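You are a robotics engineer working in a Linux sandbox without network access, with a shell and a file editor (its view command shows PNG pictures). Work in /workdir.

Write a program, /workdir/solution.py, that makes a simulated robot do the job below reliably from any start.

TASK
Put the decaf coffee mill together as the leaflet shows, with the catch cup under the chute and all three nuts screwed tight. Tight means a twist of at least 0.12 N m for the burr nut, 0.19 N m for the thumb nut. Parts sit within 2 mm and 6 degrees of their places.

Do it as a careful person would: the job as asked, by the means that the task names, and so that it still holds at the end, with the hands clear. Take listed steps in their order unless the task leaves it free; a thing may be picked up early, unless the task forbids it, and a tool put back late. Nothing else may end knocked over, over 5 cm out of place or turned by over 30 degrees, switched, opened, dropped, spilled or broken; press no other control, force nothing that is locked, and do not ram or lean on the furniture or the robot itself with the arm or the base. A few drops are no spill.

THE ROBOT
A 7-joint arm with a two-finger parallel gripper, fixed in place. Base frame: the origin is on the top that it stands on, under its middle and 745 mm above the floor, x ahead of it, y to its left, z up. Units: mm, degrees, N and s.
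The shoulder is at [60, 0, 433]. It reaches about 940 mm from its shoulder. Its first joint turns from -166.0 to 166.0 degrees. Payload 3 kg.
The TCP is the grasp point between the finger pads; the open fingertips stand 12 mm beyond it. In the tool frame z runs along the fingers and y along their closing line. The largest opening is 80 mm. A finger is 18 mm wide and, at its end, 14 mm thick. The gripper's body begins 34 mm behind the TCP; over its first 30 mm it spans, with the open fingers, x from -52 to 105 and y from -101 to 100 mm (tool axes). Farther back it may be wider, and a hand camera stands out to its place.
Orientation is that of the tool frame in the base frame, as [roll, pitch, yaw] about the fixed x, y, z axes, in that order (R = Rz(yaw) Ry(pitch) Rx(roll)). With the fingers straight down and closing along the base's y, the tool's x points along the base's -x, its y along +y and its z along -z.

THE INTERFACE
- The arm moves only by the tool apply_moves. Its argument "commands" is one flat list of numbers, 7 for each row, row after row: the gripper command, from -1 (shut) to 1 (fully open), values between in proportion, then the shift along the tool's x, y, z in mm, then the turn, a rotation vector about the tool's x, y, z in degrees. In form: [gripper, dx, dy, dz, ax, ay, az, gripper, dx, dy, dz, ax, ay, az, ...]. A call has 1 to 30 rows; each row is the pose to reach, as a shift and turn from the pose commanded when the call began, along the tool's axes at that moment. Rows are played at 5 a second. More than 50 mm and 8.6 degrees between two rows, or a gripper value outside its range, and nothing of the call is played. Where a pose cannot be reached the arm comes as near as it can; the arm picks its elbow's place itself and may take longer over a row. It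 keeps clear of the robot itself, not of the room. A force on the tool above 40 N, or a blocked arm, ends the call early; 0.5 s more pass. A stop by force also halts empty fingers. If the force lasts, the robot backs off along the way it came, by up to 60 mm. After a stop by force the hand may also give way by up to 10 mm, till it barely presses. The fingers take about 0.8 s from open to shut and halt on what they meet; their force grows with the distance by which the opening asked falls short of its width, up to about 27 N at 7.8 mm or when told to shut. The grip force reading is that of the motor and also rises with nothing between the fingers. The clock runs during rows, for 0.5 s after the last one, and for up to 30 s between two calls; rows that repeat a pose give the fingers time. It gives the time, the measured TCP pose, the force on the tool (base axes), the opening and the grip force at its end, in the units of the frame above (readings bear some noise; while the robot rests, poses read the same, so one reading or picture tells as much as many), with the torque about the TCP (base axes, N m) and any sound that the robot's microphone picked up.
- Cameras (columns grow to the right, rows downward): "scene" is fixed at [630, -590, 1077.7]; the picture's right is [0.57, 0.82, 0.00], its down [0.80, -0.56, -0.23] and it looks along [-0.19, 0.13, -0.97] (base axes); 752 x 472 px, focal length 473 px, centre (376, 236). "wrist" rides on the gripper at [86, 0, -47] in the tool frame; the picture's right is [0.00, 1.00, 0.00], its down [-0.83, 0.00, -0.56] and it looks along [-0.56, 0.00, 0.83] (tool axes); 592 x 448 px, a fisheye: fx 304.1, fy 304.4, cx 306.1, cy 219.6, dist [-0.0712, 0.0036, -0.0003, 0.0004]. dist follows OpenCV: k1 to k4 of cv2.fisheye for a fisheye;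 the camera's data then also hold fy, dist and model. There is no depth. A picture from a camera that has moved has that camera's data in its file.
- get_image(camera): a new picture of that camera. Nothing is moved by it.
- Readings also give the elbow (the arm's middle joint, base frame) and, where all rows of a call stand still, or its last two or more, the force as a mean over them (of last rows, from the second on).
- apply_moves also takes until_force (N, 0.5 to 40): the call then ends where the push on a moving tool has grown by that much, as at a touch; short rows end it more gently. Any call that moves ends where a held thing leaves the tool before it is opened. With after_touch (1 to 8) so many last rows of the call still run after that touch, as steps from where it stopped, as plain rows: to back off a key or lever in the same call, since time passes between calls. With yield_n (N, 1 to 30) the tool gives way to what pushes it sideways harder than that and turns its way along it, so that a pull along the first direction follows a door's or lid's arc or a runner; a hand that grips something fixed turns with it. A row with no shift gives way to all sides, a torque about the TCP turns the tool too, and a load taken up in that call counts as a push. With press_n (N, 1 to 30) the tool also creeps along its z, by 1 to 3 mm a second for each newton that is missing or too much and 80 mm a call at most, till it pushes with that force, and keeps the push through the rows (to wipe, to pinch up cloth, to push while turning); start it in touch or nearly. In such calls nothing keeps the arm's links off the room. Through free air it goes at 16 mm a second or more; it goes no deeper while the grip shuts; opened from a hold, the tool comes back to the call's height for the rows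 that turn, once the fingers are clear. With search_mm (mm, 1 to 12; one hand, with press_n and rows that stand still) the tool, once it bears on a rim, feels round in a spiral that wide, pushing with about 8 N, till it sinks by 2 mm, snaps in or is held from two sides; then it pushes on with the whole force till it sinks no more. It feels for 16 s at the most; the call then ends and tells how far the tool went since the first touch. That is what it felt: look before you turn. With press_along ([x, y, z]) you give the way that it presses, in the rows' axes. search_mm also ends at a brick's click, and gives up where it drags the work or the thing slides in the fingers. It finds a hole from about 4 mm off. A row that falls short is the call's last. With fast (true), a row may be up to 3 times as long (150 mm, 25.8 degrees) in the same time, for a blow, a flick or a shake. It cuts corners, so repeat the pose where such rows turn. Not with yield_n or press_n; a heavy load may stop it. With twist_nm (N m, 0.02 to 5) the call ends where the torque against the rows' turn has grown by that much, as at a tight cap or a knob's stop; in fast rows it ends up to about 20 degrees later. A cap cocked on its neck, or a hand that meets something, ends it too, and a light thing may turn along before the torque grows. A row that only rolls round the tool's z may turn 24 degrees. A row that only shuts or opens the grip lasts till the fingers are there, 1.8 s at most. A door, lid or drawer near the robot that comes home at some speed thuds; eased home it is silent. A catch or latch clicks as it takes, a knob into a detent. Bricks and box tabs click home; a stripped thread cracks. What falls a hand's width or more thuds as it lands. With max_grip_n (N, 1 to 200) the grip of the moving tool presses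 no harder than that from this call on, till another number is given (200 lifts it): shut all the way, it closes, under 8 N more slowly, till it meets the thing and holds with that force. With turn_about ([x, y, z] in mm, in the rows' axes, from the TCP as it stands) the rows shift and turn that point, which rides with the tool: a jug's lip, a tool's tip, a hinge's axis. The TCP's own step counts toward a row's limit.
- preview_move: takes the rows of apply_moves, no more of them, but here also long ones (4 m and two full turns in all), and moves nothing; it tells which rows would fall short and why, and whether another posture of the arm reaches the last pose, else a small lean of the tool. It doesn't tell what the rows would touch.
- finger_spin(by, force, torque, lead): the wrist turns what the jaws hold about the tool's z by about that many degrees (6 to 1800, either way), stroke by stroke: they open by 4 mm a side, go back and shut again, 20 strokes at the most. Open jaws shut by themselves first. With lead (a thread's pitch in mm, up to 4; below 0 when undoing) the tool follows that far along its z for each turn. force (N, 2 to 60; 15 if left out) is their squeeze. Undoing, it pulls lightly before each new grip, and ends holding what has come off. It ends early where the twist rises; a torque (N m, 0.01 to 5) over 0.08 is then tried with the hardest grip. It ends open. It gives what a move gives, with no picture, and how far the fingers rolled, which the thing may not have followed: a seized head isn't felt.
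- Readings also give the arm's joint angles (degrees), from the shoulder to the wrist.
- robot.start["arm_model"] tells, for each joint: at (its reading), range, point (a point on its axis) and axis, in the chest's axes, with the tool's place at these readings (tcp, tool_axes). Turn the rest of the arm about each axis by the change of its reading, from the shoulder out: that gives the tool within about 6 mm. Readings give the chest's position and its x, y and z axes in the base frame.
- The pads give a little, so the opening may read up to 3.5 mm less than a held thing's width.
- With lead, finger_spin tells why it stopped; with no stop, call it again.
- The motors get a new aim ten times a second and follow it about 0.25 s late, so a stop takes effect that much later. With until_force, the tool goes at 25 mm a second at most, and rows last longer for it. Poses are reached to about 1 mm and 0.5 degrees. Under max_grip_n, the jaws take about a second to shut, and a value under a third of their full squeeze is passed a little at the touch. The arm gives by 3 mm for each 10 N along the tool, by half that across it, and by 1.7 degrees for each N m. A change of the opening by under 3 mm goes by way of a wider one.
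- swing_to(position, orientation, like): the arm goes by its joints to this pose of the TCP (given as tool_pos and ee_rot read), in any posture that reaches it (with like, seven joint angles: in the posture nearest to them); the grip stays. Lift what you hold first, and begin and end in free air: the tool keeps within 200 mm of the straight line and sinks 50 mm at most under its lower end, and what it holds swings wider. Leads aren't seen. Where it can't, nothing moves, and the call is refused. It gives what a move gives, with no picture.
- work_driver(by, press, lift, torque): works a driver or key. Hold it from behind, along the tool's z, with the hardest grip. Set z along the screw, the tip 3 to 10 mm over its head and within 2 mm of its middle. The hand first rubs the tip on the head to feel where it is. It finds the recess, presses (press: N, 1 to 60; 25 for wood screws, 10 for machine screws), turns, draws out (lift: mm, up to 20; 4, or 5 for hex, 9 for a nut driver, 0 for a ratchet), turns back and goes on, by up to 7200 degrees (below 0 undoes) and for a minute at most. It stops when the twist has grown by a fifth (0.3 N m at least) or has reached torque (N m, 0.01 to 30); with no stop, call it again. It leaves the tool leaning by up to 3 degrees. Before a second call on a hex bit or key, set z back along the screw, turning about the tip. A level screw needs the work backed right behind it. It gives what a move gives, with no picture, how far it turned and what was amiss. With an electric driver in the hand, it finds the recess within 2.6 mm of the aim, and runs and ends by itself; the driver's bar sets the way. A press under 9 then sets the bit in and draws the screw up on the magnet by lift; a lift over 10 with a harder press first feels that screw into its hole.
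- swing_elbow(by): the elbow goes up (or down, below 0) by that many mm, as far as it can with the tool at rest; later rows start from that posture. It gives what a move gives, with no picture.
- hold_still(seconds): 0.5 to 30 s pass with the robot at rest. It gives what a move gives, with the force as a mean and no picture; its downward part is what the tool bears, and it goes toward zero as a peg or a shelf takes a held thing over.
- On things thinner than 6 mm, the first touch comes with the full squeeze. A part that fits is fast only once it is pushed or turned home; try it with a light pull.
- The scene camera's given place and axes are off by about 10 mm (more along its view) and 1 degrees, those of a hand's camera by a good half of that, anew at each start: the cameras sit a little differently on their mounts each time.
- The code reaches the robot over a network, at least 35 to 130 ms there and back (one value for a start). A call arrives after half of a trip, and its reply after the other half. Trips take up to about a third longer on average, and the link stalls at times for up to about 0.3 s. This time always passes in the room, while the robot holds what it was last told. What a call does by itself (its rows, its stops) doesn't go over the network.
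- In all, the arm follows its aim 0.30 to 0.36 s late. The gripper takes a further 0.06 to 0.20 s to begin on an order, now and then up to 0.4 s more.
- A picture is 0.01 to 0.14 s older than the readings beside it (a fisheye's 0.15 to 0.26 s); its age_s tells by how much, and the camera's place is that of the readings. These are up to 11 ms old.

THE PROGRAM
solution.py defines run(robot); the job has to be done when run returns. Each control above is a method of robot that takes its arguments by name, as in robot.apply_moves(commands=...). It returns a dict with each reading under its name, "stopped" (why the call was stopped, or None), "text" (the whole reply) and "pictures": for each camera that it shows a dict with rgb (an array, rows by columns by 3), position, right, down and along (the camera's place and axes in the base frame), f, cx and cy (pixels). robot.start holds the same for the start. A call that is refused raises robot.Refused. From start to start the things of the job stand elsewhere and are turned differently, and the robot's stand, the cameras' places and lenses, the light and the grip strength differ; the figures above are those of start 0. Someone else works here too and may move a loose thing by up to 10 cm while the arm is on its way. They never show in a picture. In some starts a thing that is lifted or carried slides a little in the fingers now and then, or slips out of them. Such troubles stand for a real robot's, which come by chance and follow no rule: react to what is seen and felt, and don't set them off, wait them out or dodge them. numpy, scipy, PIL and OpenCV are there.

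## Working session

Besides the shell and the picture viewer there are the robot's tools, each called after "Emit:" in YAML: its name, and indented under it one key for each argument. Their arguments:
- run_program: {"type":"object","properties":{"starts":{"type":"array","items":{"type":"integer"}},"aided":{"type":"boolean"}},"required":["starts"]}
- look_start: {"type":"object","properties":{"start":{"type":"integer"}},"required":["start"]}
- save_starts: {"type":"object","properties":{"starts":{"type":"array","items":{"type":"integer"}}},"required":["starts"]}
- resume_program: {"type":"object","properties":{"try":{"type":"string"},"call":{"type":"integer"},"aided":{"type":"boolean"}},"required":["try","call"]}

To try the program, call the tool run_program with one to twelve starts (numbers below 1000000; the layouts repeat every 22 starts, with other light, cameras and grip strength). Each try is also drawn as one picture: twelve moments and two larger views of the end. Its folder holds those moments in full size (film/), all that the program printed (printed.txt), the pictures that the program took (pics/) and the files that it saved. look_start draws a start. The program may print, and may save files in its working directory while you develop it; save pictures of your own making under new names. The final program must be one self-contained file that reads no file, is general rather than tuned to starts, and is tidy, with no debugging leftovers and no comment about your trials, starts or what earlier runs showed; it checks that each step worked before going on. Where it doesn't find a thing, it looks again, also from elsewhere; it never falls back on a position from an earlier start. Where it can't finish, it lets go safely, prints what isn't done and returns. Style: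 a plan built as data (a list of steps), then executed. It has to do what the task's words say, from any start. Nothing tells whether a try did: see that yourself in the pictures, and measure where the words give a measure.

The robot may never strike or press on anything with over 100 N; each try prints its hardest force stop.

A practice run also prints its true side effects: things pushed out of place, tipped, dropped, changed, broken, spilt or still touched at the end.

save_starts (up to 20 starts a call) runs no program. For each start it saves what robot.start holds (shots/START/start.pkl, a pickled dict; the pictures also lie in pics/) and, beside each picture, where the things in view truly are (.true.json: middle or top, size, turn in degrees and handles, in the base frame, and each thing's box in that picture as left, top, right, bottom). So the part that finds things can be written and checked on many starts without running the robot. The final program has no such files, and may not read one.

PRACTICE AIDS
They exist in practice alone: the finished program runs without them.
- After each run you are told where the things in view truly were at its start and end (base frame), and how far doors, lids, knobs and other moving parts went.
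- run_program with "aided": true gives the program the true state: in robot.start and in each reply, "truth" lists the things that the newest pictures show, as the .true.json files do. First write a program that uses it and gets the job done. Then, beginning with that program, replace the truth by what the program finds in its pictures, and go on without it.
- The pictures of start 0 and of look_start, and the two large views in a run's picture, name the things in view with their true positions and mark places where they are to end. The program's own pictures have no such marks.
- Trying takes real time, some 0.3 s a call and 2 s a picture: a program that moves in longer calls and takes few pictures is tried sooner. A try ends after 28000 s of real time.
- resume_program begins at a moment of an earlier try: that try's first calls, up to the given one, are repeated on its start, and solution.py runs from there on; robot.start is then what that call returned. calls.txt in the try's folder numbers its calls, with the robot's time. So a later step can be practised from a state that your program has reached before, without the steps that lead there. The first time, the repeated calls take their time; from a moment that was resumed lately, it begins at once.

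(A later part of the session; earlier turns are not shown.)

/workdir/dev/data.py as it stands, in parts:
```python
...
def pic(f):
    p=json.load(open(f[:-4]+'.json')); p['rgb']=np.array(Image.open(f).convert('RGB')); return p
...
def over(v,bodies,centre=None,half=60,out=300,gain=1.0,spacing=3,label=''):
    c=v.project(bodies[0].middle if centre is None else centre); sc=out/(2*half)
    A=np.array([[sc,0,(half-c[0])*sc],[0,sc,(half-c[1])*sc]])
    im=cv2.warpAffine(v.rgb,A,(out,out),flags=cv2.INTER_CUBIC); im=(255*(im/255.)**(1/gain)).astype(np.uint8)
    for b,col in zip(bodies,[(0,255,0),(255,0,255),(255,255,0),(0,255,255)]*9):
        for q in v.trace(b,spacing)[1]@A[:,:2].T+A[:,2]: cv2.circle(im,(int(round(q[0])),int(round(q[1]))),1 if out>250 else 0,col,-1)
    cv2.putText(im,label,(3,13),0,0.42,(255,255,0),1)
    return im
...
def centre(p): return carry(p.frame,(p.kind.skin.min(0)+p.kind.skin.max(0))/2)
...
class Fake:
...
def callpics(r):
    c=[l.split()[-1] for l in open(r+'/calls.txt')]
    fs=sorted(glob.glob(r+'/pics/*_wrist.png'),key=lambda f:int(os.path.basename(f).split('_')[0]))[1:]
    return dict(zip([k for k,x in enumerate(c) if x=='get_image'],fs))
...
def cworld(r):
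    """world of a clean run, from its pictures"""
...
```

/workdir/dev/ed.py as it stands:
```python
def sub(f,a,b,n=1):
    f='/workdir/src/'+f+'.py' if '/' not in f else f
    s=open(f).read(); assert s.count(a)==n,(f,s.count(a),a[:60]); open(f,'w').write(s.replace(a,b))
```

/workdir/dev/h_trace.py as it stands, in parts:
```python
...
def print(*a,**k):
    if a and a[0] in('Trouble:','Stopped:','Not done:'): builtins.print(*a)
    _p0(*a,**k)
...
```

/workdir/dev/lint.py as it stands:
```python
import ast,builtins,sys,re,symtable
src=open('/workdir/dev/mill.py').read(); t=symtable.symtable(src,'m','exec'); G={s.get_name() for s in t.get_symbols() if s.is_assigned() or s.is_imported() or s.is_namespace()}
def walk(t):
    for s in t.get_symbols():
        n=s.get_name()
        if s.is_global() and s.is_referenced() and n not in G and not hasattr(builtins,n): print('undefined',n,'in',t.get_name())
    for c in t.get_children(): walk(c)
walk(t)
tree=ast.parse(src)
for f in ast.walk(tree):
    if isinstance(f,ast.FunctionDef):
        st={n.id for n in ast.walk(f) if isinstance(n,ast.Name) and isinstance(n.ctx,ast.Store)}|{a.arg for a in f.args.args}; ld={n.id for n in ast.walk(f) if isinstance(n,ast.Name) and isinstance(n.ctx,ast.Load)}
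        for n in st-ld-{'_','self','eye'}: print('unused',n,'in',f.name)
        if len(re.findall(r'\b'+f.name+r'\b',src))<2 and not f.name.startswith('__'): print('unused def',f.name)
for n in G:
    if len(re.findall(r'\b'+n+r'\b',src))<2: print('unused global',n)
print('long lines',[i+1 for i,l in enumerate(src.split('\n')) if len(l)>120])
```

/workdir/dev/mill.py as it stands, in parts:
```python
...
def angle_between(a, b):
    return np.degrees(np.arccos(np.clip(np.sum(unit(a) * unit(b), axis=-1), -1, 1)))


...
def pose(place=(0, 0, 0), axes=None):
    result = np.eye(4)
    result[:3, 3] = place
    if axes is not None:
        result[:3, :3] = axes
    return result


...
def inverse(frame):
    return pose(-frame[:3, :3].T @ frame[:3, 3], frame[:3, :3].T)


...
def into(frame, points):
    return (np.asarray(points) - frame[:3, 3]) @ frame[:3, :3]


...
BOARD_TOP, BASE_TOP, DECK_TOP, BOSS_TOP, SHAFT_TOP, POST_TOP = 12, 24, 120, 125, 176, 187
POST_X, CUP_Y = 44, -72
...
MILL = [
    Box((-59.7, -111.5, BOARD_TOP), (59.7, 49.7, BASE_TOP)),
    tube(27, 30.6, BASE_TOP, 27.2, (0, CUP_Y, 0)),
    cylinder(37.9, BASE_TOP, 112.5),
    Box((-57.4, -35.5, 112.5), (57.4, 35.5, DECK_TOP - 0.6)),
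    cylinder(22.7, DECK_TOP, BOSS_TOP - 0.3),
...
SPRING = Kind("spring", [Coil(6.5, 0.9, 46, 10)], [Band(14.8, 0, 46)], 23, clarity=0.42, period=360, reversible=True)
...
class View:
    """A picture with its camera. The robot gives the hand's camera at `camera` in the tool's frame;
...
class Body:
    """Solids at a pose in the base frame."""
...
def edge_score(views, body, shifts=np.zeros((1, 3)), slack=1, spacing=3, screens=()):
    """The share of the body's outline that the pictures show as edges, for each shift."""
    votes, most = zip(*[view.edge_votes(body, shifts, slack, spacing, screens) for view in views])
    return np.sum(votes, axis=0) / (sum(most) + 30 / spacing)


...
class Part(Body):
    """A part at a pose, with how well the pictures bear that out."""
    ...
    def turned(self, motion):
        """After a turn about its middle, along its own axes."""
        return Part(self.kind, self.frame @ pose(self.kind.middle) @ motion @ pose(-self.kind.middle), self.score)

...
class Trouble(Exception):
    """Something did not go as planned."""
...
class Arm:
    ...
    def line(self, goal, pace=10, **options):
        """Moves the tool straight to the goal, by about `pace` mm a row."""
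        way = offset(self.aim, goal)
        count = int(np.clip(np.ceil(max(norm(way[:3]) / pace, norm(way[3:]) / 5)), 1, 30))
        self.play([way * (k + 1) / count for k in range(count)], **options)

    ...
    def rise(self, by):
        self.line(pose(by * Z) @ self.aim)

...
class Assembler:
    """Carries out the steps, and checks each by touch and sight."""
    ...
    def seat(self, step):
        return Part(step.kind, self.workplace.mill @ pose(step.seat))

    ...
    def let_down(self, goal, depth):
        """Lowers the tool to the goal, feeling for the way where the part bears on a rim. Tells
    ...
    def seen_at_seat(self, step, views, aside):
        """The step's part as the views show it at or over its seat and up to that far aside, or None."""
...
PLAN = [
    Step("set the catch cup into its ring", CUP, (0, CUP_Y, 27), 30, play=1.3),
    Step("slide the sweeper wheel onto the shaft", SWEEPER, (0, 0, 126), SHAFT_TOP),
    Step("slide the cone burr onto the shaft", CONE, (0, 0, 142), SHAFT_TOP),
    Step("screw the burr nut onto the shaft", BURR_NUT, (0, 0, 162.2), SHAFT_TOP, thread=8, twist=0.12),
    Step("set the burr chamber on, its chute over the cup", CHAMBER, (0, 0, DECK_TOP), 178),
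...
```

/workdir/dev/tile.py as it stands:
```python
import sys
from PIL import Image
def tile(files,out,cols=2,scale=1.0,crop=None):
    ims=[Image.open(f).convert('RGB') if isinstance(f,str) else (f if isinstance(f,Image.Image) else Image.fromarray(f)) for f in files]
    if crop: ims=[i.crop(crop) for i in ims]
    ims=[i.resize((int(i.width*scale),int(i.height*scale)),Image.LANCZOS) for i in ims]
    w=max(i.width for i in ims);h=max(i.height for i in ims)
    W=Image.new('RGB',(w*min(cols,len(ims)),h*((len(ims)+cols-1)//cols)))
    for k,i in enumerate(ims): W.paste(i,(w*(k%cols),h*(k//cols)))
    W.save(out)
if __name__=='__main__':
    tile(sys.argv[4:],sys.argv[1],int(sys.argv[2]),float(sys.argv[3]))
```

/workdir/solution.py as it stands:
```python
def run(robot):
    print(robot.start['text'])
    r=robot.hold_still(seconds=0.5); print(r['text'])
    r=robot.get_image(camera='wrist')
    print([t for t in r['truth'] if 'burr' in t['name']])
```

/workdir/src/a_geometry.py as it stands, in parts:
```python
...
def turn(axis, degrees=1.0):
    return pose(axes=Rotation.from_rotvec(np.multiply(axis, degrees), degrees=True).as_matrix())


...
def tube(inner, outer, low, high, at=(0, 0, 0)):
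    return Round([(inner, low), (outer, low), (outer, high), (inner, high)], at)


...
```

```bash
cd /workdir && python3 - <<'EOF'
import sys; sys.path.insert(0,'/workdir/dev')
from ed import sub
sub('i_hands','''            raise Trouble(f"the {name} does not go down to its seat")
        try:''','''            raise Trouble(f"the {name} does not go down to its seat")
        if self.pressed and not step.twist:
            self.centre(goal @ inverse(held))
        try:''')
sub('i_hands','''    def screw(self, step, place):''','''    def centre(self, goal):
        """Eases the part off its seat and sideways to the goal, as far as its play allows."""
        arm = self.arm
        arm.rise(0.3 * max(arm.force[2], 0) + 1)
        arm.line(pose((arm.aim[2, 3] - goal[2, 3]) * Z) @ goal, 0.3, until_force=self.TOUCH)

    def screw(self, step, place):''')
sub('j_plan','''    play: float = 2      # how''','''    play: float = 1.7    # how''')
EOF
python3 dev/build.py && python3 dev/lint.py; sed -n '/def put_on/,/def screw/p' src/i_hands.py; cat dev/h_prep.py dev/h_known.py | head -60; cat dev/build.py
```

```text
long lines []
    def put_on(self, step, put):
        workplace, arm, name = self.workplace, self.arm, step.kind.name
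        workplace.tried.append(put.joints)
        workplace.travel(put.way[-1], put.joints)
        for _ in range(3):
            view = self.look_in_hand()
            planned, load = put.way[0] @ put.held, Part(step.kind, put.way[0] @ workplace.load.frame)
            frame = min(likenesses(load), key=lambda frame: norm(offset(frame, planned)[3:]))
            held = inverse(put.way[0]) @ frame
            if angle_between(frame[:3, 2], Z) > (3 if step.twist else 8) or step.twist and abs(held[0, 3]) > 2:
                raise Trouble(f"the {name} sits askew in the fingers")
            screens = workplace.built + [Part(step.kind, arm.tool @ held)]
            place = carry(level_fit([view], MILL, workplace.mill, screens, (30, 30, 1e7)), step.seat)
            upright = planned if step.kind.keyed else aligning(frame[:3, 2], Z) @ frame
            goal = pose(place + step.thread * Z, upright[:3, :3])
            if self.let_down(goal @ inverse(held), step.entry - step.seat[2] - step.thread):
                break
            arm.rise(put.way[-1, 2, 3] - arm.aim[2, 3])
        else:
            raise Trouble(f"the {name} does not go down to its seat")
        if self.pressed and not step.twist:
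            self.centre(goal @ inverse(held))
        try:
            workplace.load, self.finder.last_seen = None, goal[:3, 3]
            if step.twist:
                self.screw(step, np.r_[place[:2], put.way[0, 2, 3]])
            else:
                arm.grip(put.opening)
        finally:
            arm.rise(put.way[-1, 2, 3] - arm.aim[2, 3])

    def let_down(self, goal, depth):
        """Lowers the tool to the goal, feeling for the way where the part bears on a rim. Tells
        whether it got there with the part."""
        arm = self.arm
        arm.line(pose((depth + 3) * Z) @ goal, 4, until_force=self.TOUCH)
        for feel in (True, True, False):
            arm.line(pose((goal[2, 3] - 4 - arm.aim[2, 3]) * Z) @ arm.aim, 2, until_force=self.TOUCH)
            if arm.tool[2, 3] - goal[2, 3] < 2.2 or not self.holding():
                return self.holding()
            if feel:
                self.pressed = True
                arm.press_down(self.PUSH, search_mm=4)
                arm.rise(0.3 * max(arm.force[2], 0))
        return False

    def centre(self, goal):
        """Eases the part off its seat and sideways to the goal, as far as its play allows."""
        arm = self.arm
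        arm.rise(0.3 * max(arm.force[2], 0) + 1)
        arm.line(pose((arm.aim[2, 3] - goal[2, 3]) * Z) @ goal, 0.3, until_force=self.TOUCH)

    def screw(self, step, place):
def run(robot):
    a=Assembler(robot); a.ATTEMPTS=7; a.prepare(PLAN); _begin(a,PLAN[0])
import os,glob
def known(robot):
    s=int(os.getcwd().split('start')[1].split('_')[0])
    r=[r for r in sorted(glob.glob(f'/workdir/runs/0[01]*_start{s}')) if os.path.exists(r+'/survey.pkl')][-1]
    d=pickle.load(open(r+'/survey.pkl','rb')); M=d['mill']; W=Workplace(robot); W.mill=M; W.mount=d['mount']; W.unseen=95
    W.fixed+=[Body(BOARD,M),Body(PEGS+RESTS,M),Body(MILL+SWITCH,M),Body(LEAFLET_STAND,d['leaflet'])]
    W.loose=[Part(STOCK[x[1]],x[2],1.0) for x in pickle.load(open('/workdir/v/gt.pkl','rb')) if x[0]==s]
    return W
import glob,sys
src=''.join(open(f).read() for f in sorted(glob.glob('/workdir/src/*.py')))
open('/workdir/dev/mill.py','w').write(src)
for h in sys.argv[1:]: src+='\n\n'+open(f'/workdir/dev/{h}.py').read()
open('/workdir/solution.py','w').write(src)
```

```bash
cd /workdir && awk '{printf "%s:%s:%s ", $1, $2, substr($4,1,5)} NR%10==0{print ""}' runs/046_start162/calls.txt | sed -n 7,19p; echo; awk '{d=$2-p; p=$2; if ($4=="apply_moves" && d>5) printf "%s:%.0f ", $1, d}' runs/046_start160/calls.txt; echo; grep -n finger runs/046_start160/calls.txt
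```

```text
61:105.6:swing 62:106.7:hold_ 63:106.8:get_i 64:138.7:swing 65:140.7:swing 66:141.8:hold_ 67:141.9:get_i 68:147.4:swing 69:148.5:hold_ 70:148.7:get_i 
71:153.1:swing 72:154.2:hold_ 73:154.3:get_i 74:185.8:apply 75:217.6:swing 76:219.5:swing 77:221.4:swing 78:222.8:swing 79:226.3:apply 80:227.4:hold_ 
81:227.5:get_i 82:230.2:apply 83:233.9:apply 84:235.5:hold_ 85:237.1:hold_ 86:238.7:hold_ 87:244.9:swing 88:246.8:swing 89:249.1:swing 90:251.2:swing 
91:252.4:hold_ 92:252.5:get_i 93:255.3:swing 94:256.4:hold_ 95:256.5:get_i 96:260.9:swing 97:262.0:hold_ 98:262.1:get_i 99:292.0:swing 100:293.1:hold_ 
101:293.2:get_i 102:297.2:swing 103:298.3:hold_ 104:298.4:get_i 105:301.6:swing 106:302.8:hold_ 107:302.9:get_i 108:327.0:apply 109:333.2:swing 110:335.8:swing 
111:337.8:swing 112:338.9:swing 113:340.4:apply 114:341.6:hold_ 115:341.7:get_i 116:344.4:apply 117:346.3:apply 118:349.3:apply 119:350.4:hold_ 120:350.6:get_i 
121:353.6:apply 122:355.7:swing 123:357.3:swing 124:358.8:swing 125:360.3:swing 126:361.8:swing 127:363.4:swing 128:364.9:swing 129:366.0:swing 130:367.1:hold_ 
131:367.2:get_i 132:369.0:apply 133:370.3:apply 134:371.7:apply 135:376.3:apply 136:378.8:swing 137:380.8:swing 138:381.9:hold_ 139:382.0:get_i 140:387.3:swing 
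141:388.4:hold_ 142:388.5:get_i 143:392.7:swing 144:393.8:hold_ 145:393.9:get_i 146:425.2:apply 147:458.2:swing 148:460.9:swing 149:462.3:swing 150:463.7:swing 
151:467.1:apply 152:468.3:hold_ 153:468.4:get_i 154:471.1:apply 155:474.8:apply 156:476.4:hold_ 157:478.1:hold_ 158:479.7:hold_ 159:498.3:swing 160:499.6:swing 
161:502.1:swing 162:504.6:swing 163:505.7:hold_ 164:505.8:get_i 165:508.7:swing 166:509.8:hold_ 167:510.0:get_i 168:514.3:swing 169:515.4:hold_ 170:515.5:get_i 
171:523.7:swing 172:525.1:swing 173:526.2:hold_ 174:526.3:get_i 175:530.6:swing 176:533.9:swing 177:535.0:hold_ 178:535.1:get_i 179:543.6:swing 180:546.3:swing 
181:547.8:swing 182:548.9:hold_ 183:549.0:get_i 184:580.4:apply 185:586.0:swing 186:587.5:swing 187:589.4:swing 188:590.5:swing 189:594.5:apply 190:595.6:hold_ 

107:9 137:8 154:6 233:13 260:6 311:7 359:7 361:7 365:7 369:7 373:8 377:7 385:7 393:7 416:15 462:13 508:5 524:7 538:11 584:25 616:10 633:7 650:9 664:6 665:6 668:7 675:7 676:6 686:6 687:6 690:7 723:6 737:7 751:12 766:7 834:7 836:8 838:5 840:7 844:8 848:7 852:7 856:7 860:7 864:7 872:8 916:7 920:7 924:7 928:7 932:8 936:7 940:7 948:8 
357:357 752.9 s finger_spin
358:358 807.3 s finger_spin
832:832 1864.8 s finger_spin
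833:833 1922.0 s finger_spin
912:912 2186.8 s finger_spin
913:913 2252.2 s finger_spin
```

```bash
cd /workdir && awk '{printf "%s:%s:%s ", $1, $2, substr($4,1,5)} NR%10==0{print ""}' runs/046_start160/calls.txt | sed -n 65,75p; cat > dev/k7.py <<'EOF'
import sys
sys.path.insert(0,'dev')
from data import *
ims=[]
for r,cs in (('runs/046_start162',(81,153,191)),('runs/046_start160',(662,673,684))):
    W=cworld(r); F=callpics(r); M=W.mill
    for c in cs:
        k=min(F,key=lambda k:abs(k+1-c)); v=View(pic(F[k]),W.mount,20); print(k+1,v.tool[:3,3],into(M,v.tool[:3,3]),angle_between(v.tool[:3,2],-Z))
        ims.append(over(v,[Body(MILL,M)],centre=v.tool[:3,3]+30*v.tool[:3,2],half=200,out=440,gain=1.3,spacing=7,label=str(k+1)))
Image.fromarray(np.vstack([np.hstack(ims[:3]),np.hstack(ims[3:])])).save('v/k5.png')
EOF
python3 dev/k7.py
```

```text
641:1431.6:get_i 642:1433.6:swing 643:1435.0:swing 644:1436.1:hold_ 645:1436.2:get_i 646:1438.6:swing 647:1440.3:swing 648:1441.4:hold_ 649:1441.5:get_i 650:1450.4:apply 
651:1457.0:swing 652:1459.0:apply 653:1460.1:hold_ 654:1460.2:get_i 655:1463.1:apply 656:1464.7:apply 657:1468.5:apply 658:1469.6:hold_ 659:1469.7:get_i 660:1471.2:swing 
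661:1472.3:hold_ 662:1472.4:get_i 663:1474.3:apply 664:1480.8:apply 665:1486.9:apply 666:1487.8:apply 667:1489.1:apply 668:1496.0:apply 669:1496.9:apply 670:1498.2:apply 
671:1500.8:apply 672:1501.9:hold_ 673:1502.0:get_i 674:1503.9:apply 675:1510.5:apply 676:1516.2:apply 677:1517.1:apply 678:1518.3:apply 679:1523.3:apply 680:1524.3:apply 
681:1525.5:apply 682:1528.1:apply 683:1529.2:hold_ 684:1529.5:get_i 685:1531.4:apply 686:1537.9:apply 687:1544.1:apply 688:1545.1:apply 689:1546.3:apply 690:1553.2:apply 
691:1554.2:apply 692:1555.4:apply 693:1558.0:apply 694:1559.6:hold_ 695:1561.9:swing 696:1563.6:swing 697:1564.7:hold_ 698:1564.8:get_i 699:1567.1:apply 700:1570.9:apply 
701:1572.3:apply 702:1574.8:apply 703:1576.5:hold_ 704:1578.0:hold_ 705:1581.3:swing 706:1582.4:hold_ 707:1582.5:get_i 708:1586.2:swing 709:1587.3:hold_ 710:1587.5:get_i 
711:1591.3:swing 712:1592.5:hold_ 713:1592.5:get_i 714:1597.3:swing 715:1598.4:hold_ 716:1598.5:get_i 717:1601.1:swing 718:1602.2:hold_ 719:1602.3:get_i 720:1606.8:swing 
721:1607.9:hold_ 722:1608.0:get_i 723:1614.2:apply 724:1616.9:swing 725:1618.0:hold_ 726:1618.2:get_i 727:1621.1:apply 728:1622.5:apply 729:1625.0:apply 730:1626.2:hold_ 
731:1626.3:get_i 732:1629.6:swing 733:1632.3:swing 734:1633.4:hold_ 735:1633.5:get_i 736:1635.5:apply 737:1642.2:apply 738:1643.8:apply 739:1646.4:apply 740:1647.5:hold_ 
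741:1647.6:get_i 742:1650.3:swing 743:1651.4:hold_ 744:1651.5:get_i 745:1654.7:swing 746:1655.8:hold_ 747:1655.9:get_i 748:1658.3:swing 749:1659.4:hold_ 750:1659.5:get_i 
81 [200.21  31.66  57.38] [105.78  81.47  57.38] 20.43708405190736
153 [198.81  31.95  57.11] [106.97  82.25  57.11] 19.29905267817967
191 [199.73  27.66  56.19] [103.29  84.63  56.19] 21.542895184090433
662 [469.62 -53.05 247.94] [-44.53  -0.48 247.94] 0.22535614491069725
673 [470.14 -53.37 248.95] [-45.12  -0.63 248.95] 0.3707673281249874
684 [469.6  -54.03 247.97] [-45.21   0.21 247.97] 0.2790397880128328
```

View /workdir/v/k5.png

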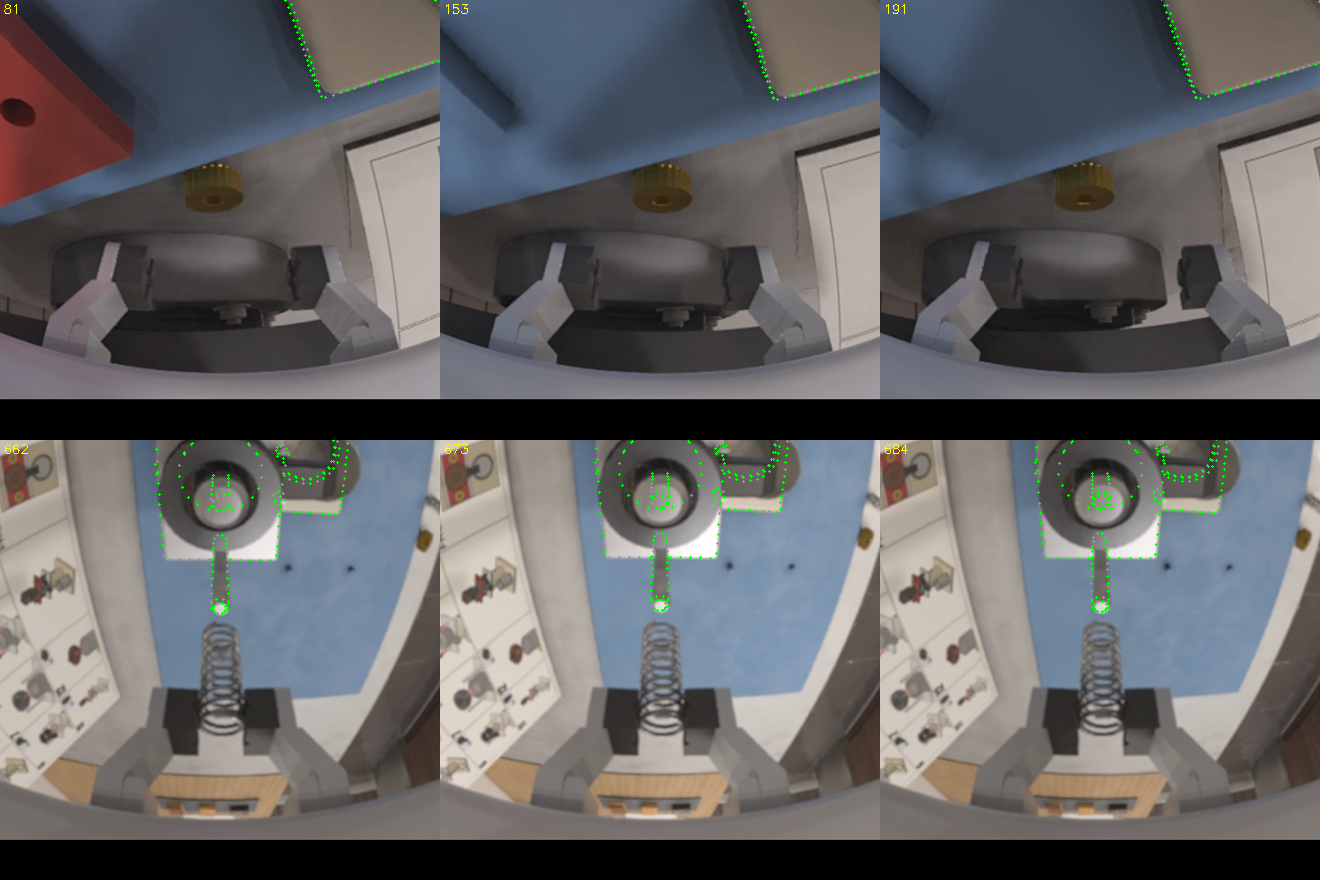

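```bash
cd /workdir && cat > dev/k7.py <<'EOF'
import sys
sys.path.insert(0,'dev')
from data import *
ims=[]
r='runs/046_start160'
W=cworld(r); F=callpics(r); M=W.mill
for c in (654,659,662,684,735):
    v=View(pic(F[c-1]),W.mount,14); print(c,into(M,v.tool[:3,3]))
    if c==654: ims.append(over(v,[],centre=v.tool[:3,3]+40*v.tool[:3,2],half=130,out=300,gain=1.3,label=str(c))); continue
    p=Part(SPRING,v.tool@pose(43*Z)@turn(X,180))
    sh=np.arange(-8,8.1,0.5)[:,None]*Z
    S=np.array([edge_score([v],p.turned(turn(Z,a)),sh,0) for a in range(0,360,30)])
    print(S.max(0)); a,k=np.unravel_index(S.argmax(),S.shape); print(a*30,sh[k])
    ims.append(over(v,[Body([tube(6.4,7.4,0,46)],p.frame)],centre=v.tool[:3,3]+20*v.tool[:3,2],half=70,out=300,gain=1.3,spacing=4,label=str(c)))
Image.fromarray(np.hstack(ims)).save('v/k5.png')
EOF
python3 dev/k7.py; sed -n '/^class Coil/,/^class [A-BD-Z]\|^def /p' src/a_geometry.py
```

```text
654 [-44.83   0.21 215.46]
659 [-43.84   0.23 240.15]
[0.17 0.18 0.18 0.18 0.2  0.2  0.21 0.2  0.2  0.2  0.21 0.22 0.22 0.22 0.22 0.22 0.22 0.22 0.21 0.19 0.19 0.19 0.18 0.18 0.17 0.17 0.19 0.18 0.17 0.18 0.18 0.18 0.18]
330 [-0.  -0.  -2.5]
662 [-44.53  -0.48 247.94]
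[0.16 0.17 0.18 0.19 0.19 0.2  0.2  0.21 0.2  0.2  0.21 0.23 0.22 0.22 0.22 0.22 0.22 0.21 0.21 0.2  0.19 0.19 0.18 0.18 0.17 0.16 0.19 0.18 0.17 0.18 0.17 0.18 0.17]
300 [-0.  -0.  -2.5]
684 [-45.21   0.21 247.97]
[0.18 0.18 0.18 0.18 0.19 0.19 0.21 0.23 0.23 0.22 0.23 0.24 0.24 0.25 0.25 0.25 0.23 0.21 0.2  0.2  0.2  0.18 0.18 0.19 0.17 0.2  0.2  0.2  0.19 0.18 0.17 0.17 0.17]
300 [-0. -0. -1.]
735 [-43.81  -0.36 244.2 ]
[0.16 0.15 0.15 0.15 0.16 0.16 0.17 0.16 0.16 0.18 0.17 0.17 0.18 0.19 0.2  0.19 0.2  0.2  0.21 0.22 0.22 0.23 0.23 0.23 0.22 0.22 0.22 0.22 0.21 0.2  0.2  0.22 0.22]
0 [0.  0.  2.5]
class Coil(Round):
    """A right-handed coil of wire, wound closer at its ends."""

    def __init__(self, radius, wire, height, turns):
        super().__init__([(radius - wire, 0), (radius + wire, 0), (radius + wire, height), (radius - wire, height)])
        self.wire, self.turns = wire, turns

    def edges(self, eye, step):
        radius = self.radius - self.wire
        share = spaced(2 * np.pi * radius * self.turns, 1.5 * step)
        out = heading(360 * self.turns * share)
        core = radius * out + np.interp(share, (0, 0.13, 0.87, 1), (0.012, 0.07, 0.915, 0.975))[:, None] * self.high * Z
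        along = unit(2 * np.pi * radius * np.cross(Z, out) + self.high / self.turns * Z)
        aside = self.wire * unit(np.cross(along, core - eye))
        return np.vstack([core - aside, core + aside]), np.vstack([along, along])

    def hit(self, eye, rays):
        return super().hit(eye, rays) + 5 * self.wire / norm(rays)


def hidden(solids, eye, points):
```

View /workdir/v/k5.png

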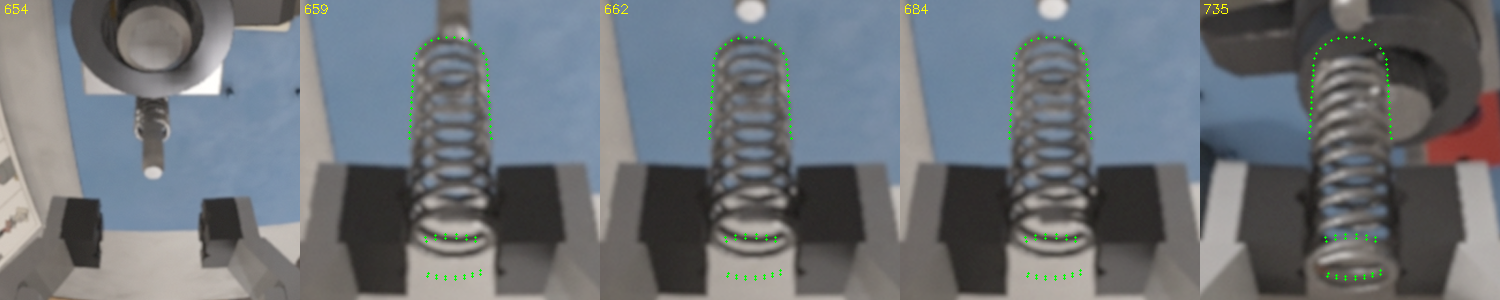

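```bash
cd /workdir && awk '{printf "%s:%s:%s ", $1, $2, substr($4,1,5)} NR%10==0{print ""}' runs/046_start160/calls.txt | sed -n 62,64p; cat > dev/k5.py <<'EOF'
import sys
sys.path.insert(0,'dev')
from data import *
r='runs/046_start160'; W=cworld(r); F=callpics(r); M=W.mill
V=lambda c,o=24: View(pic(F[c-1]),W.mount,o)
A=Assembler(Fake(6)); A.workplace=W
W.built=[Part(st.kind,W.mill@pose(st.seat)) for st in PLAN[:6]]
step=PLAN[6]; c0=max(k+1 for k in F if k+1<641); vs=[V(c) for c in (c0,641,645,649)]
for v,a in ((vs[:1],0),(vs,0),(vs,2)):
    s=A.seen_at_seat(step,v,a); print(s and (s.score,s.middle-A.seat(step).middle,s.tilt))
Image.fromarray(np.vstack([np.hstack([over(v,[s] if k else [],centre=s.middle,half=50,out=320,gain=1.5) for v in vs]) for k in (0,1)])).save('v/k5.png')
EOF
python3 dev/k5.py; grep -h "look_at_seat.*spring" runs/045*/log.txt runs/02[2-4]*/log.txt | cut -c1-140 | awk 'NR%1==0' | head -70
```

```text
611:1367.5:hold_ 612:1367.6:get_i 613:1372.3:swing 614:1373.4:hold_ 615:1373.5:get_i 616:1383.5:apply 617:1388.5:swing 618:1389.7:swing 619:1390.7:hold_ 620:1390.8:get_i 
621:1393.7:apply 622:1395.3:apply 623:1397.9:apply 624:1399.0:hold_ 625:1399.1:get_i 626:1403.7:swing 627:1406.4:swing 628:1409.1:swing 629:1411.7:swing 630:1412.8:hold_ 
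631:1412.9:get_i 632:1414.8:apply 633:1421.6:apply 634:1423.1:apply 635:1425.7:apply 636:1426.8:hold_ 637:1426.9:get_i 638:1428.6:apply 639:1430.4:swing 640:1431.5:hold_ 
(np.float64(0.7952718124286752), array([-0.05, -0.1 , -0.94]), np.float64(0.010809947746862893))
(np.float64(0.9035705082510902), array([ 0.05, -0.07,  2.33]), np.float64(0.08137664111524352))
(np.float64(0.9035705082510902), array([ 0.05, -0.07,  2.33]), np.float64(0.08137664111524352))
   look_at_seat [ 0.2 -0.   0.2] z 120.2 spring [ 195.5 -468.2  143.2] tilt 0.2 sc 0.94 pic76 TRUE d=[-0.5  0.2 -0.2] tilt 0
   look_at_seat [-0.1  0.   0. ] z 121.5 spring [ 195.4 -380.1  144.5] tilt 0.1 sc 0.86 pic83 TRUE d=[-0.4  0.1 -1.5] tilt 0
   look_at_seat [-0.  -0.  -0.2] z 118.3 spring [319.2 244.6 141.3] tilt 0.1 sc 1.34 pic121 TRUE d=[-0.2  0.4  1.7] tilt 180
   look_at_seat [ 0.  -0.1  0.6] z 119.1 spring [231.2 244.6 142.1] tilt 0.1 sc 1.12 pic128 TRUE d=[-0.2  0.4  0.9] tilt 0
   look_at_seat [-0.1 -0.1 -0. ] z 121.0 spring [434.8 -16.6 144. ] tilt 0.0 sc 1.23 pic87 TRUE d=[ 0.2 -0.4 -1. ] tilt 0
   look_at_seat [-0.  -0.   0.2] z 121.2 spring [372.7  45.7 144.2] tilt 0.1 sc 1.13 pic94 TRUE d=[ 0.3  0.3 -1.2] tilt 0
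   look_at_seat [0.  0.  0.3] z 120.8 spring [ 245.6 -419.8  143.8] tilt 0.1 sc 1.42 pic88 TRUE d=[-0.6 -0.2 -0.8] tilt 0
   look_at_seat [ 0.  -0.  -0.2] z 122.3 spring [ 245.5 -331.8  145.3] tilt 0.0 sc 1.16 pic95 TRUE d=[-0.5 -0.2 -2.3] tilt 0
   look_at_seat [-0.1 -0.2  0.2] z 121.2 spring [ 245.4 -332.   144.2] tilt 0.0 sc 1.11 pic98 TRUE d=[-0.4 -0.  -1.2] tilt 0
   look_at_seat [-0.  -0.  -0.2] z 119.8 spring [ 469.1 -122.5  142.8] tilt 0.0 sc 1.16 pic104 TRUE d=[-0.1 -0.5  0.2] tilt 0
   look_at_seat [-0.1 -0.   0.2] z 120.7 spring [407.  -60.2 143.7] tilt 0.0 sc 1.13 pic111 TRUE d=[-1.   0.2 -0.7] tilt 0
   look_at_seat [-0.1 -0.1  0. ] z 122.5 spring [398.9 -51.6 145.5] tilt 0.0 sc 1.12 pic87 TRUE d=[-0.9 -0.4 -2.5] tilt 0
   look_at_seat [-0.3 -0.2 -0.4] z 122.6 spring [398.7 -51.7 145.6] tilt 0.1 sc 1.22 pic90 TRUE d=[-0.7 -0.3 -2.6] tilt 0
   look_at_seat [-0.2 -0.1  0.3] z 124.8 spring [398.8 -51.7 147.8] tilt 0.0 sc 1.02 pic96 TRUE d=[-0.8 -0.3 -4.8] tilt 0
   look_at_seat [-0.3 -0.2 -0.4] z 120.1 spring [398.6 -51.7 143.1] tilt 0.2 sc 1.24 pic99 TRUE d=[-0.6 -0.3 -0.1] tilt 0
   look_at_seat [-0. -0. -0.] z 122.5 spring [336.7  10.7 145.5] tilt 0.0 sc 1.06 pic106 TRUE d=[-0.7  0.3 -2.5] tilt 0
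   look_at_seat [-0.2 -0.   0.3] z 121.3 spring [336.5  10.7 144.3] tilt 0.1 sc 1.15 pic109 TRUE d=[-0.5  0.3 -1.3] tilt 0
   look_at_seat [0.1 0.1 0.6] z 120.6 spring [399.4  19.3 143.6] tilt 0.1 sc 1.33 pic80 TRUE d=[-0.4 -0.3 -0.6] tilt 0
   look_at_seat [ 0.  -0.1  0.1] z 119.1 spring [337.2  81.3 142.1] tilt 0.2 sc 1.08 pic87 TRUE d=[-0.2 -0.3  0.9] tilt 0
   look_at_seat [-0.1 -0.1 -0.1] z 120.4 spring [363.4 -17.1 143.4] tilt 0.1 sc 0.99 pic151 TRUE d=[-0.4  0.1 -0.4] tilt 0
   look_at_seat [ 0.1  0.1 -0.2] z 120.3 spring [301.4  45.4 143.3] tilt 0.2 sc 1.05 pic158 TRUE d=[ 0.6 -0.4 -0.3] tilt 0
   look_at_seat [-0.2 -0.  -0.2] z 120.3 spring [ 245.  -419.   143.3] tilt 0.1 sc 1.41 pic91 TRUE d=[-0.   1.  -0.3] tilt 0
   look_at_seat [-0. -0.  0.] z 122.5 spring [ 245.4 -330.9  145.5] tilt 0.0 sc 0.98 pic98 TRUE d=[-0.4 -0.1 -2.5] tilt 0
   look_at_seat [-0.1 -0.2  0.4] z 122.4 spring [ 245.3 -331.1  145.4] tilt 0.0 sc 1.05 pic101 TRUE d=[-0.3  0.1 -2.4] tilt 0
   look_at_seat [-0.1  0.   0.1] z 120.1 spring [ 245.3 -330.9  143.1] tilt 0.1 sc 0.96 pic105 TRUE d=[-0.3 -1.1 -0.1] tilt 0
   look_at_seat [-0.   0.   0.2] z 120.7 spring [399.   18.5 143.7] tilt 0.1 sc 1.48 pic88 TRUE d=[-0.   0.5 -0.7] tilt 0
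   look_at_seat [ 0.1  0.1 -0.1] z 117.9 spring [337.   80.8 140.9] tilt 0.1 sc 1.01 pic95 TRUE d=[ 0.  -0.8  2.1] tilt 0
   look_at_seat [0.3 0.2 0. ] z 119.5 spring [337.2  81.  142.5] tilt 0.3 sc 1.06 pic98 TRUE d=[-0.2 -1.   0.5] tilt 0
   look_at_seat [ 0.1  0.1 -0.6] z 121.4 spring [363.8 -16.7 144.4] tilt 0.1 sc 0.93 pic148 TRUE d=[ 0.2 -0.3 -1.4] tilt 0
   look_at_seat [-0.2 -0.1  0.2] z 119.7 spring [301.4  45.4 142.7] tilt 0.2 sc 0.97 pic155 TRUE d=[-0.4 -0.4  0.3] tilt 0
   look_at_seat [-0.1 -0.   0.1] z 120.1 spring [ 244.7 -419.9  143.1] tilt 0.1 sc 1.02 pic148 TRUE d=[ 0.3 -0.1 -0.1] tilt 0
   look_at_seat [ 0.1  0.  -0.2] z 122.3 spring [ 245.  -331.8  145.3] tilt 0.0 sc 1.07 pic155 TRUE d=[ 0.  -0.2 -2.3] tilt 0
   look_at_seat [ 0.1 -0.2  0. ] z 120.5 spring [ 245.  -332.1  143.5] tilt 0.2 sc 1.15 pic158 TRUE d=[-0.   0.1 -0.5] tilt 0
   look_at_seat [-0.1  0.1 -0.9] z 120.6 spring [419.3 245.4 143.6] tilt 0.0 sc 1.18 pic71 TRUE d=[-0.3 -0.4 -0.6] tilt 0
   look_at_seat [-0.  -0.  -0.1] z 121.4 spring [331.4 245.5 144.4] tilt 0.1 sc 1.12 pic78 TRUE d=[ 0.6 -0.5 -1.4] tilt 0
   look_at_seat [ 0.  -0.   0.3] z 118.8 spring [320.  245.1 141.8] tilt 0.0 sc 0.99 pic123 TRUE d=[-1.   0.9  1.2] tilt 0
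   look_at_seat [ 0.   0.  -0.3] z 120.2 spring [232.  245.1 143.2] tilt 0.2 sc 1.08 pic130 TRUE d=[-1.  -0.1 -0.2] tilt 0
   look_at_seat [-0.  -0.  -0.6] z 120.4 spring [ 469.6 -123.9  143.4] tilt 0.0 sc 1.09 pic76 TRUE d=[-0.6  0.9 -0.4] tilt 0
   look_at_seat [-0.  -0.1  0.3] z 120.3 spring [407.5 -61.6 143.3] tilt 0.0 sc 0.85 pic83 TRUE d=[ 0.5  0.6 -0.3] tilt 0
   look_at_seat [-0. -0. -0.] z 122.0 spring [469.2 -52.2 145. ] tilt 0.1 sc 0.80 pic73 TRUE d=[-0.2  1.2 -2. ] tilt 0
   look_at_seat [-0.   0.   0.3] z 121.8 spring [407.1  10.1 144.8] tilt 0.1 sc 0.95 pic80 TRUE d=[ 0.9 -0.1 -1.8] tilt 0
   look_at_seat [-0.  -0.1 -0.2] z 121.3 spring [418.6 244.  144.3] tilt 0.1 sc 0.86 pic83 TRUE d=[-0.6  1.  -1.3] tilt 0
   look_at_seat [ 0.  -0.1 -0.7] z 119.3 spring [330.7 244.1 142.3] tilt 0.1 sc 0.87 pic90 TRUE d=[0.3 0.9 0.7] tilt 0
   look_at_seat [-0.1 -0.1  0.1] z 120.6 spring [398.5  19.  143.6] tilt 0.1 sc 1.44 pic93 TRUE d=[ 0.5  0.  -0.6] tilt 0
   look_at_seat [ 0.   0.  -0.1] z 118.9 spring [336.4  81.2 141.9] tilt 0.1 sc 1.10 pic101 TRUE d=[ 0.6 -1.2  1.1] tilt 0
   look_at_seat [-0.  -0.   0.4] z 120.9 spring [433.9 -87.6 143.9] tilt 0.0 sc 1.01 pic101 TRUE d=[-0.9 -0.4 -0.9] tilt 0
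   look_at_seat [ 0.1  0.  -0.5] z 122.5 spring [371.9 -25.2 145.5] tilt 0.0 sc 0.88 pic108 TRUE d=[ 0.1  0.2 -2.5] tilt 0
   look_at_seat [ 0.1  0.1 -0.5] z 122.0 spring [371.9 -25.1 145. ] tilt 0.2 sc 0.97 pic111 TRUE d=[ 0.1  0.1 -2. ] tilt 0
   look_at_seat [-0.  -0.  -0.2] z 119.3 spring [363.4 -16.4 142.3] tilt 0.0 sc 1.18 pic99 TRUE d=[ 0.6 -0.6  0.7] tilt 0
   look_at_seat [-0.1 -0.1  0.1] z 119.6 spring [301.1  45.7 142.6] tilt 0.1 sc 1.17 pic106 TRUE d=[-0.1  0.3  0.4] tilt 0
   look_at_seat [-0.  -0.   0.4] z 121.4 spring [419.6 244.6 144.4] tilt 0.1 sc 0.95 pic74 TRUE d=[-0.6  0.4 -1.4] tilt 0
   look_at_seat [ 0.   0.  -0.4] z 120.6 spring [331.7 244.6 143.6] tilt 0.0 sc 0.92 pic81 TRUE d=[-0.7  0.4 -0.6] tilt 0
   look_at_seat [ 0.1  0.  -0.5] z 120.5 spring [ 469.4 -122.9  143.5] tilt 0.1 sc 1.14 pic96 TRUE d=[ 0.6 -0.1 -0.5] tilt 0
   look_at_seat [-0.  -0.   0.1] z 120.6 spring [407.1 -60.7 143.6] tilt 0.0 sc 1.13 pic103 TRUE d=[ 0.9 -0.3 -0.6] tilt 0
   look_at_seat [ 0.1  0.  -0. ] z 119.5 spring [ 194.8 -468.9  142.5] tilt 0.1 sc 1.01 pic76 TRUE d=[ 0.2 -0.1  0.5] tilt 0
   look_at_seat [-0.1 -0.  -0.6] z 120.4 spring [ 194.7 -380.9  143.4] tilt 0.1 sc 0.98 pic83 TRUE d=[ 0.3  0.9 -0.4] tilt 0
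   look_at_seat [-0.  -0.   0.2] z 119.2 spring [ 195.1 -469.3  142.2] tilt 0.1 sc 1.15 pic84 TRUE d=[-0.1  0.3  0.8] tilt 0
   look_at_seat [0.1 0.  0.1] z 119.1 spring [ 195.4 -381.2  142.1] tilt 0.1 sc 1.19 pic91 TRUE d=[-0.4  0.2  0.9] tilt 0
   look_at_seat [ 0.1  0.1 -0.1] z 119.9 spring [434.7 -17.1 142.9] tilt 0.1 sc 1.25 pic81 TRUE d=[-0.7  0.1  0.1] tilt 0
   look_at_seat [ 0.   0.  -0.3] z 122.2 spring [372.5  45.2 145.2] tilt 0.0 sc 1.05 pic97 TRUE d=[-0.5 -0.2 -2.2] tilt 0
   look_at_seat [-0.   0.  -0.6] z 119.9 spring [372.5  45.2 142.9] tilt 0.2 sc 1.22 pic100 TRUE d=[-0.5 -0.2  0.1] tilt 0
   look_at_seat [ 0.  -0.1 -0.1] z 120.9 spring [419.5 295.7 143.9] tilt 0.0 sc 1.19 pic70 TRUE d=[-1.5 -0.7 -0.9] tilt 0
   look_at_seat [ 0.  -0.  -0.5] z 118.5 spring [331.5 295.9 141.5] tilt 0.0 sc 1.09 pic77 TRUE d=[ 0.5 -0.9  1.5] tilt 0
   look_at_seat [-0.1 -0.1  0.5] z 122.5 spring [504.3 -87.5 145.5] tilt 0.0 sc 1.26 pic100 TRUE d=[-0.3  0.5 -2.5] tilt 0
   look_at_seat [-0.3  0.   0.3] z 122.3 spring [504.2 -87.4 145.3] tilt 0.1 sc 1.29 pic103 TRUE d=[-0.2  0.4 -2.3] tilt 0
   look_at_seat [-0. -0. -0.] z 122.0 spring [504.4 -87.4 145. ] tilt 0.0 sc 1.07 pic107 TRUE d=[ 0.6 -0.6 -2. ] tilt 0
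   look_at_seat [-0.  -0.1  0.2] z 121.7 spring [442.3 -25.1 144.7] tilt 0.1 sc 1.12 pic114 TRUE d=[-0.3 -0.9 -1.7] tilt 0
   look_at_seat [-0.1  0.1  0.2] z 120.7 spring [319.  245.  143.7] tilt 0.0 sc 1.24 pic111 TRUE d=[ 1.   1.  -0.7] tilt 0
   look_at_seat [ 0.  -0.1 -0.7] z 118.8 spring [231.1 244.8 141.8] tilt 0.0 sc 1.13 pic118 TRUE d=[0.9 0.2 1.2] tilt 0
   look_at_seat [ 0.  -0.   0.3] z 120.8 spring [ 195.2 -469.2  143.8] tilt 0.0 sc 1.17 pic82 TRUE d=[-0.2  0.2 -0.8] tilt 0
```

View /workdir/v/k5.png

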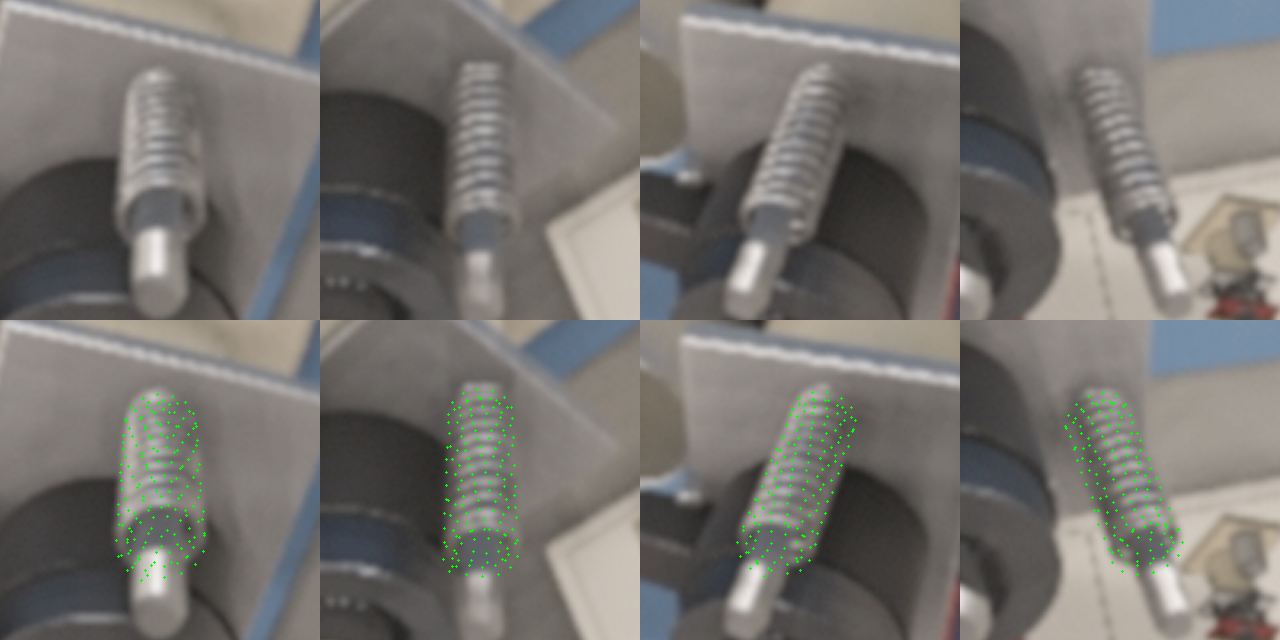

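```bash
cd /workdir && python3 - <<'EOF'
import sys; sys.path.insert(0,'/workdir/dev')
from ed import sub
sub('j_plan','''it may be seen
''','''it may be seen
    above: float = 2     # and how far above; a spring looks the same a winding higher
''')
sub('j_plan','(-POST_X, 0, DECK_TOP), POST_TOP),','(-POST_X, 0, DECK_TOP), POST_TOP, play=2.5, above=5.5),')
sub('j_plan','(POST_X, 0, DECK_TOP), POST_TOP),','(POST_X, 0, DECK_TOP), POST_TOP, play=2.5, above=5.5),')
sub('i_hands','abs(miss[2]) < 2 + slack','abs(miss[2]) < step.above + slack')
sub('i_hands','''            goal = pose(place + step.thread * Z, upright[:3, :3])
            if self.let_down(goal @ inverse(held), step.entry - step.seat[2] - step.thread):''','''            goal = pose(place + step.thread * Z, upright[:3, :3]) @ inverse(held)
            if self.let_down(step, goal):''')
sub('i_hands','self.centre(goal @ inverse(held))','self.centre(goal)')
sub('i_hands','self.finder.last_seen = None, goal[:3, 3]','self.finder.last_seen = None, place')
sub('i_hands','def let_down(self, goal, depth):','def let_down(self, step, goal):')
sub('i_hands','pose((depth + 3) * Z) @ goal, 4','pose((step.entry - step.seat[2] - step.thread + 3) * Z) @ goal, 4')
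sub('i_hands','goal[2, 3] < 2.2 or','goal[2, 3] < step.above + 0.2 or')
EOF
python3 dev/build.py && python3 dev/lint.py; cp solution.py versions/v3.py
```

```text
long lines []
```

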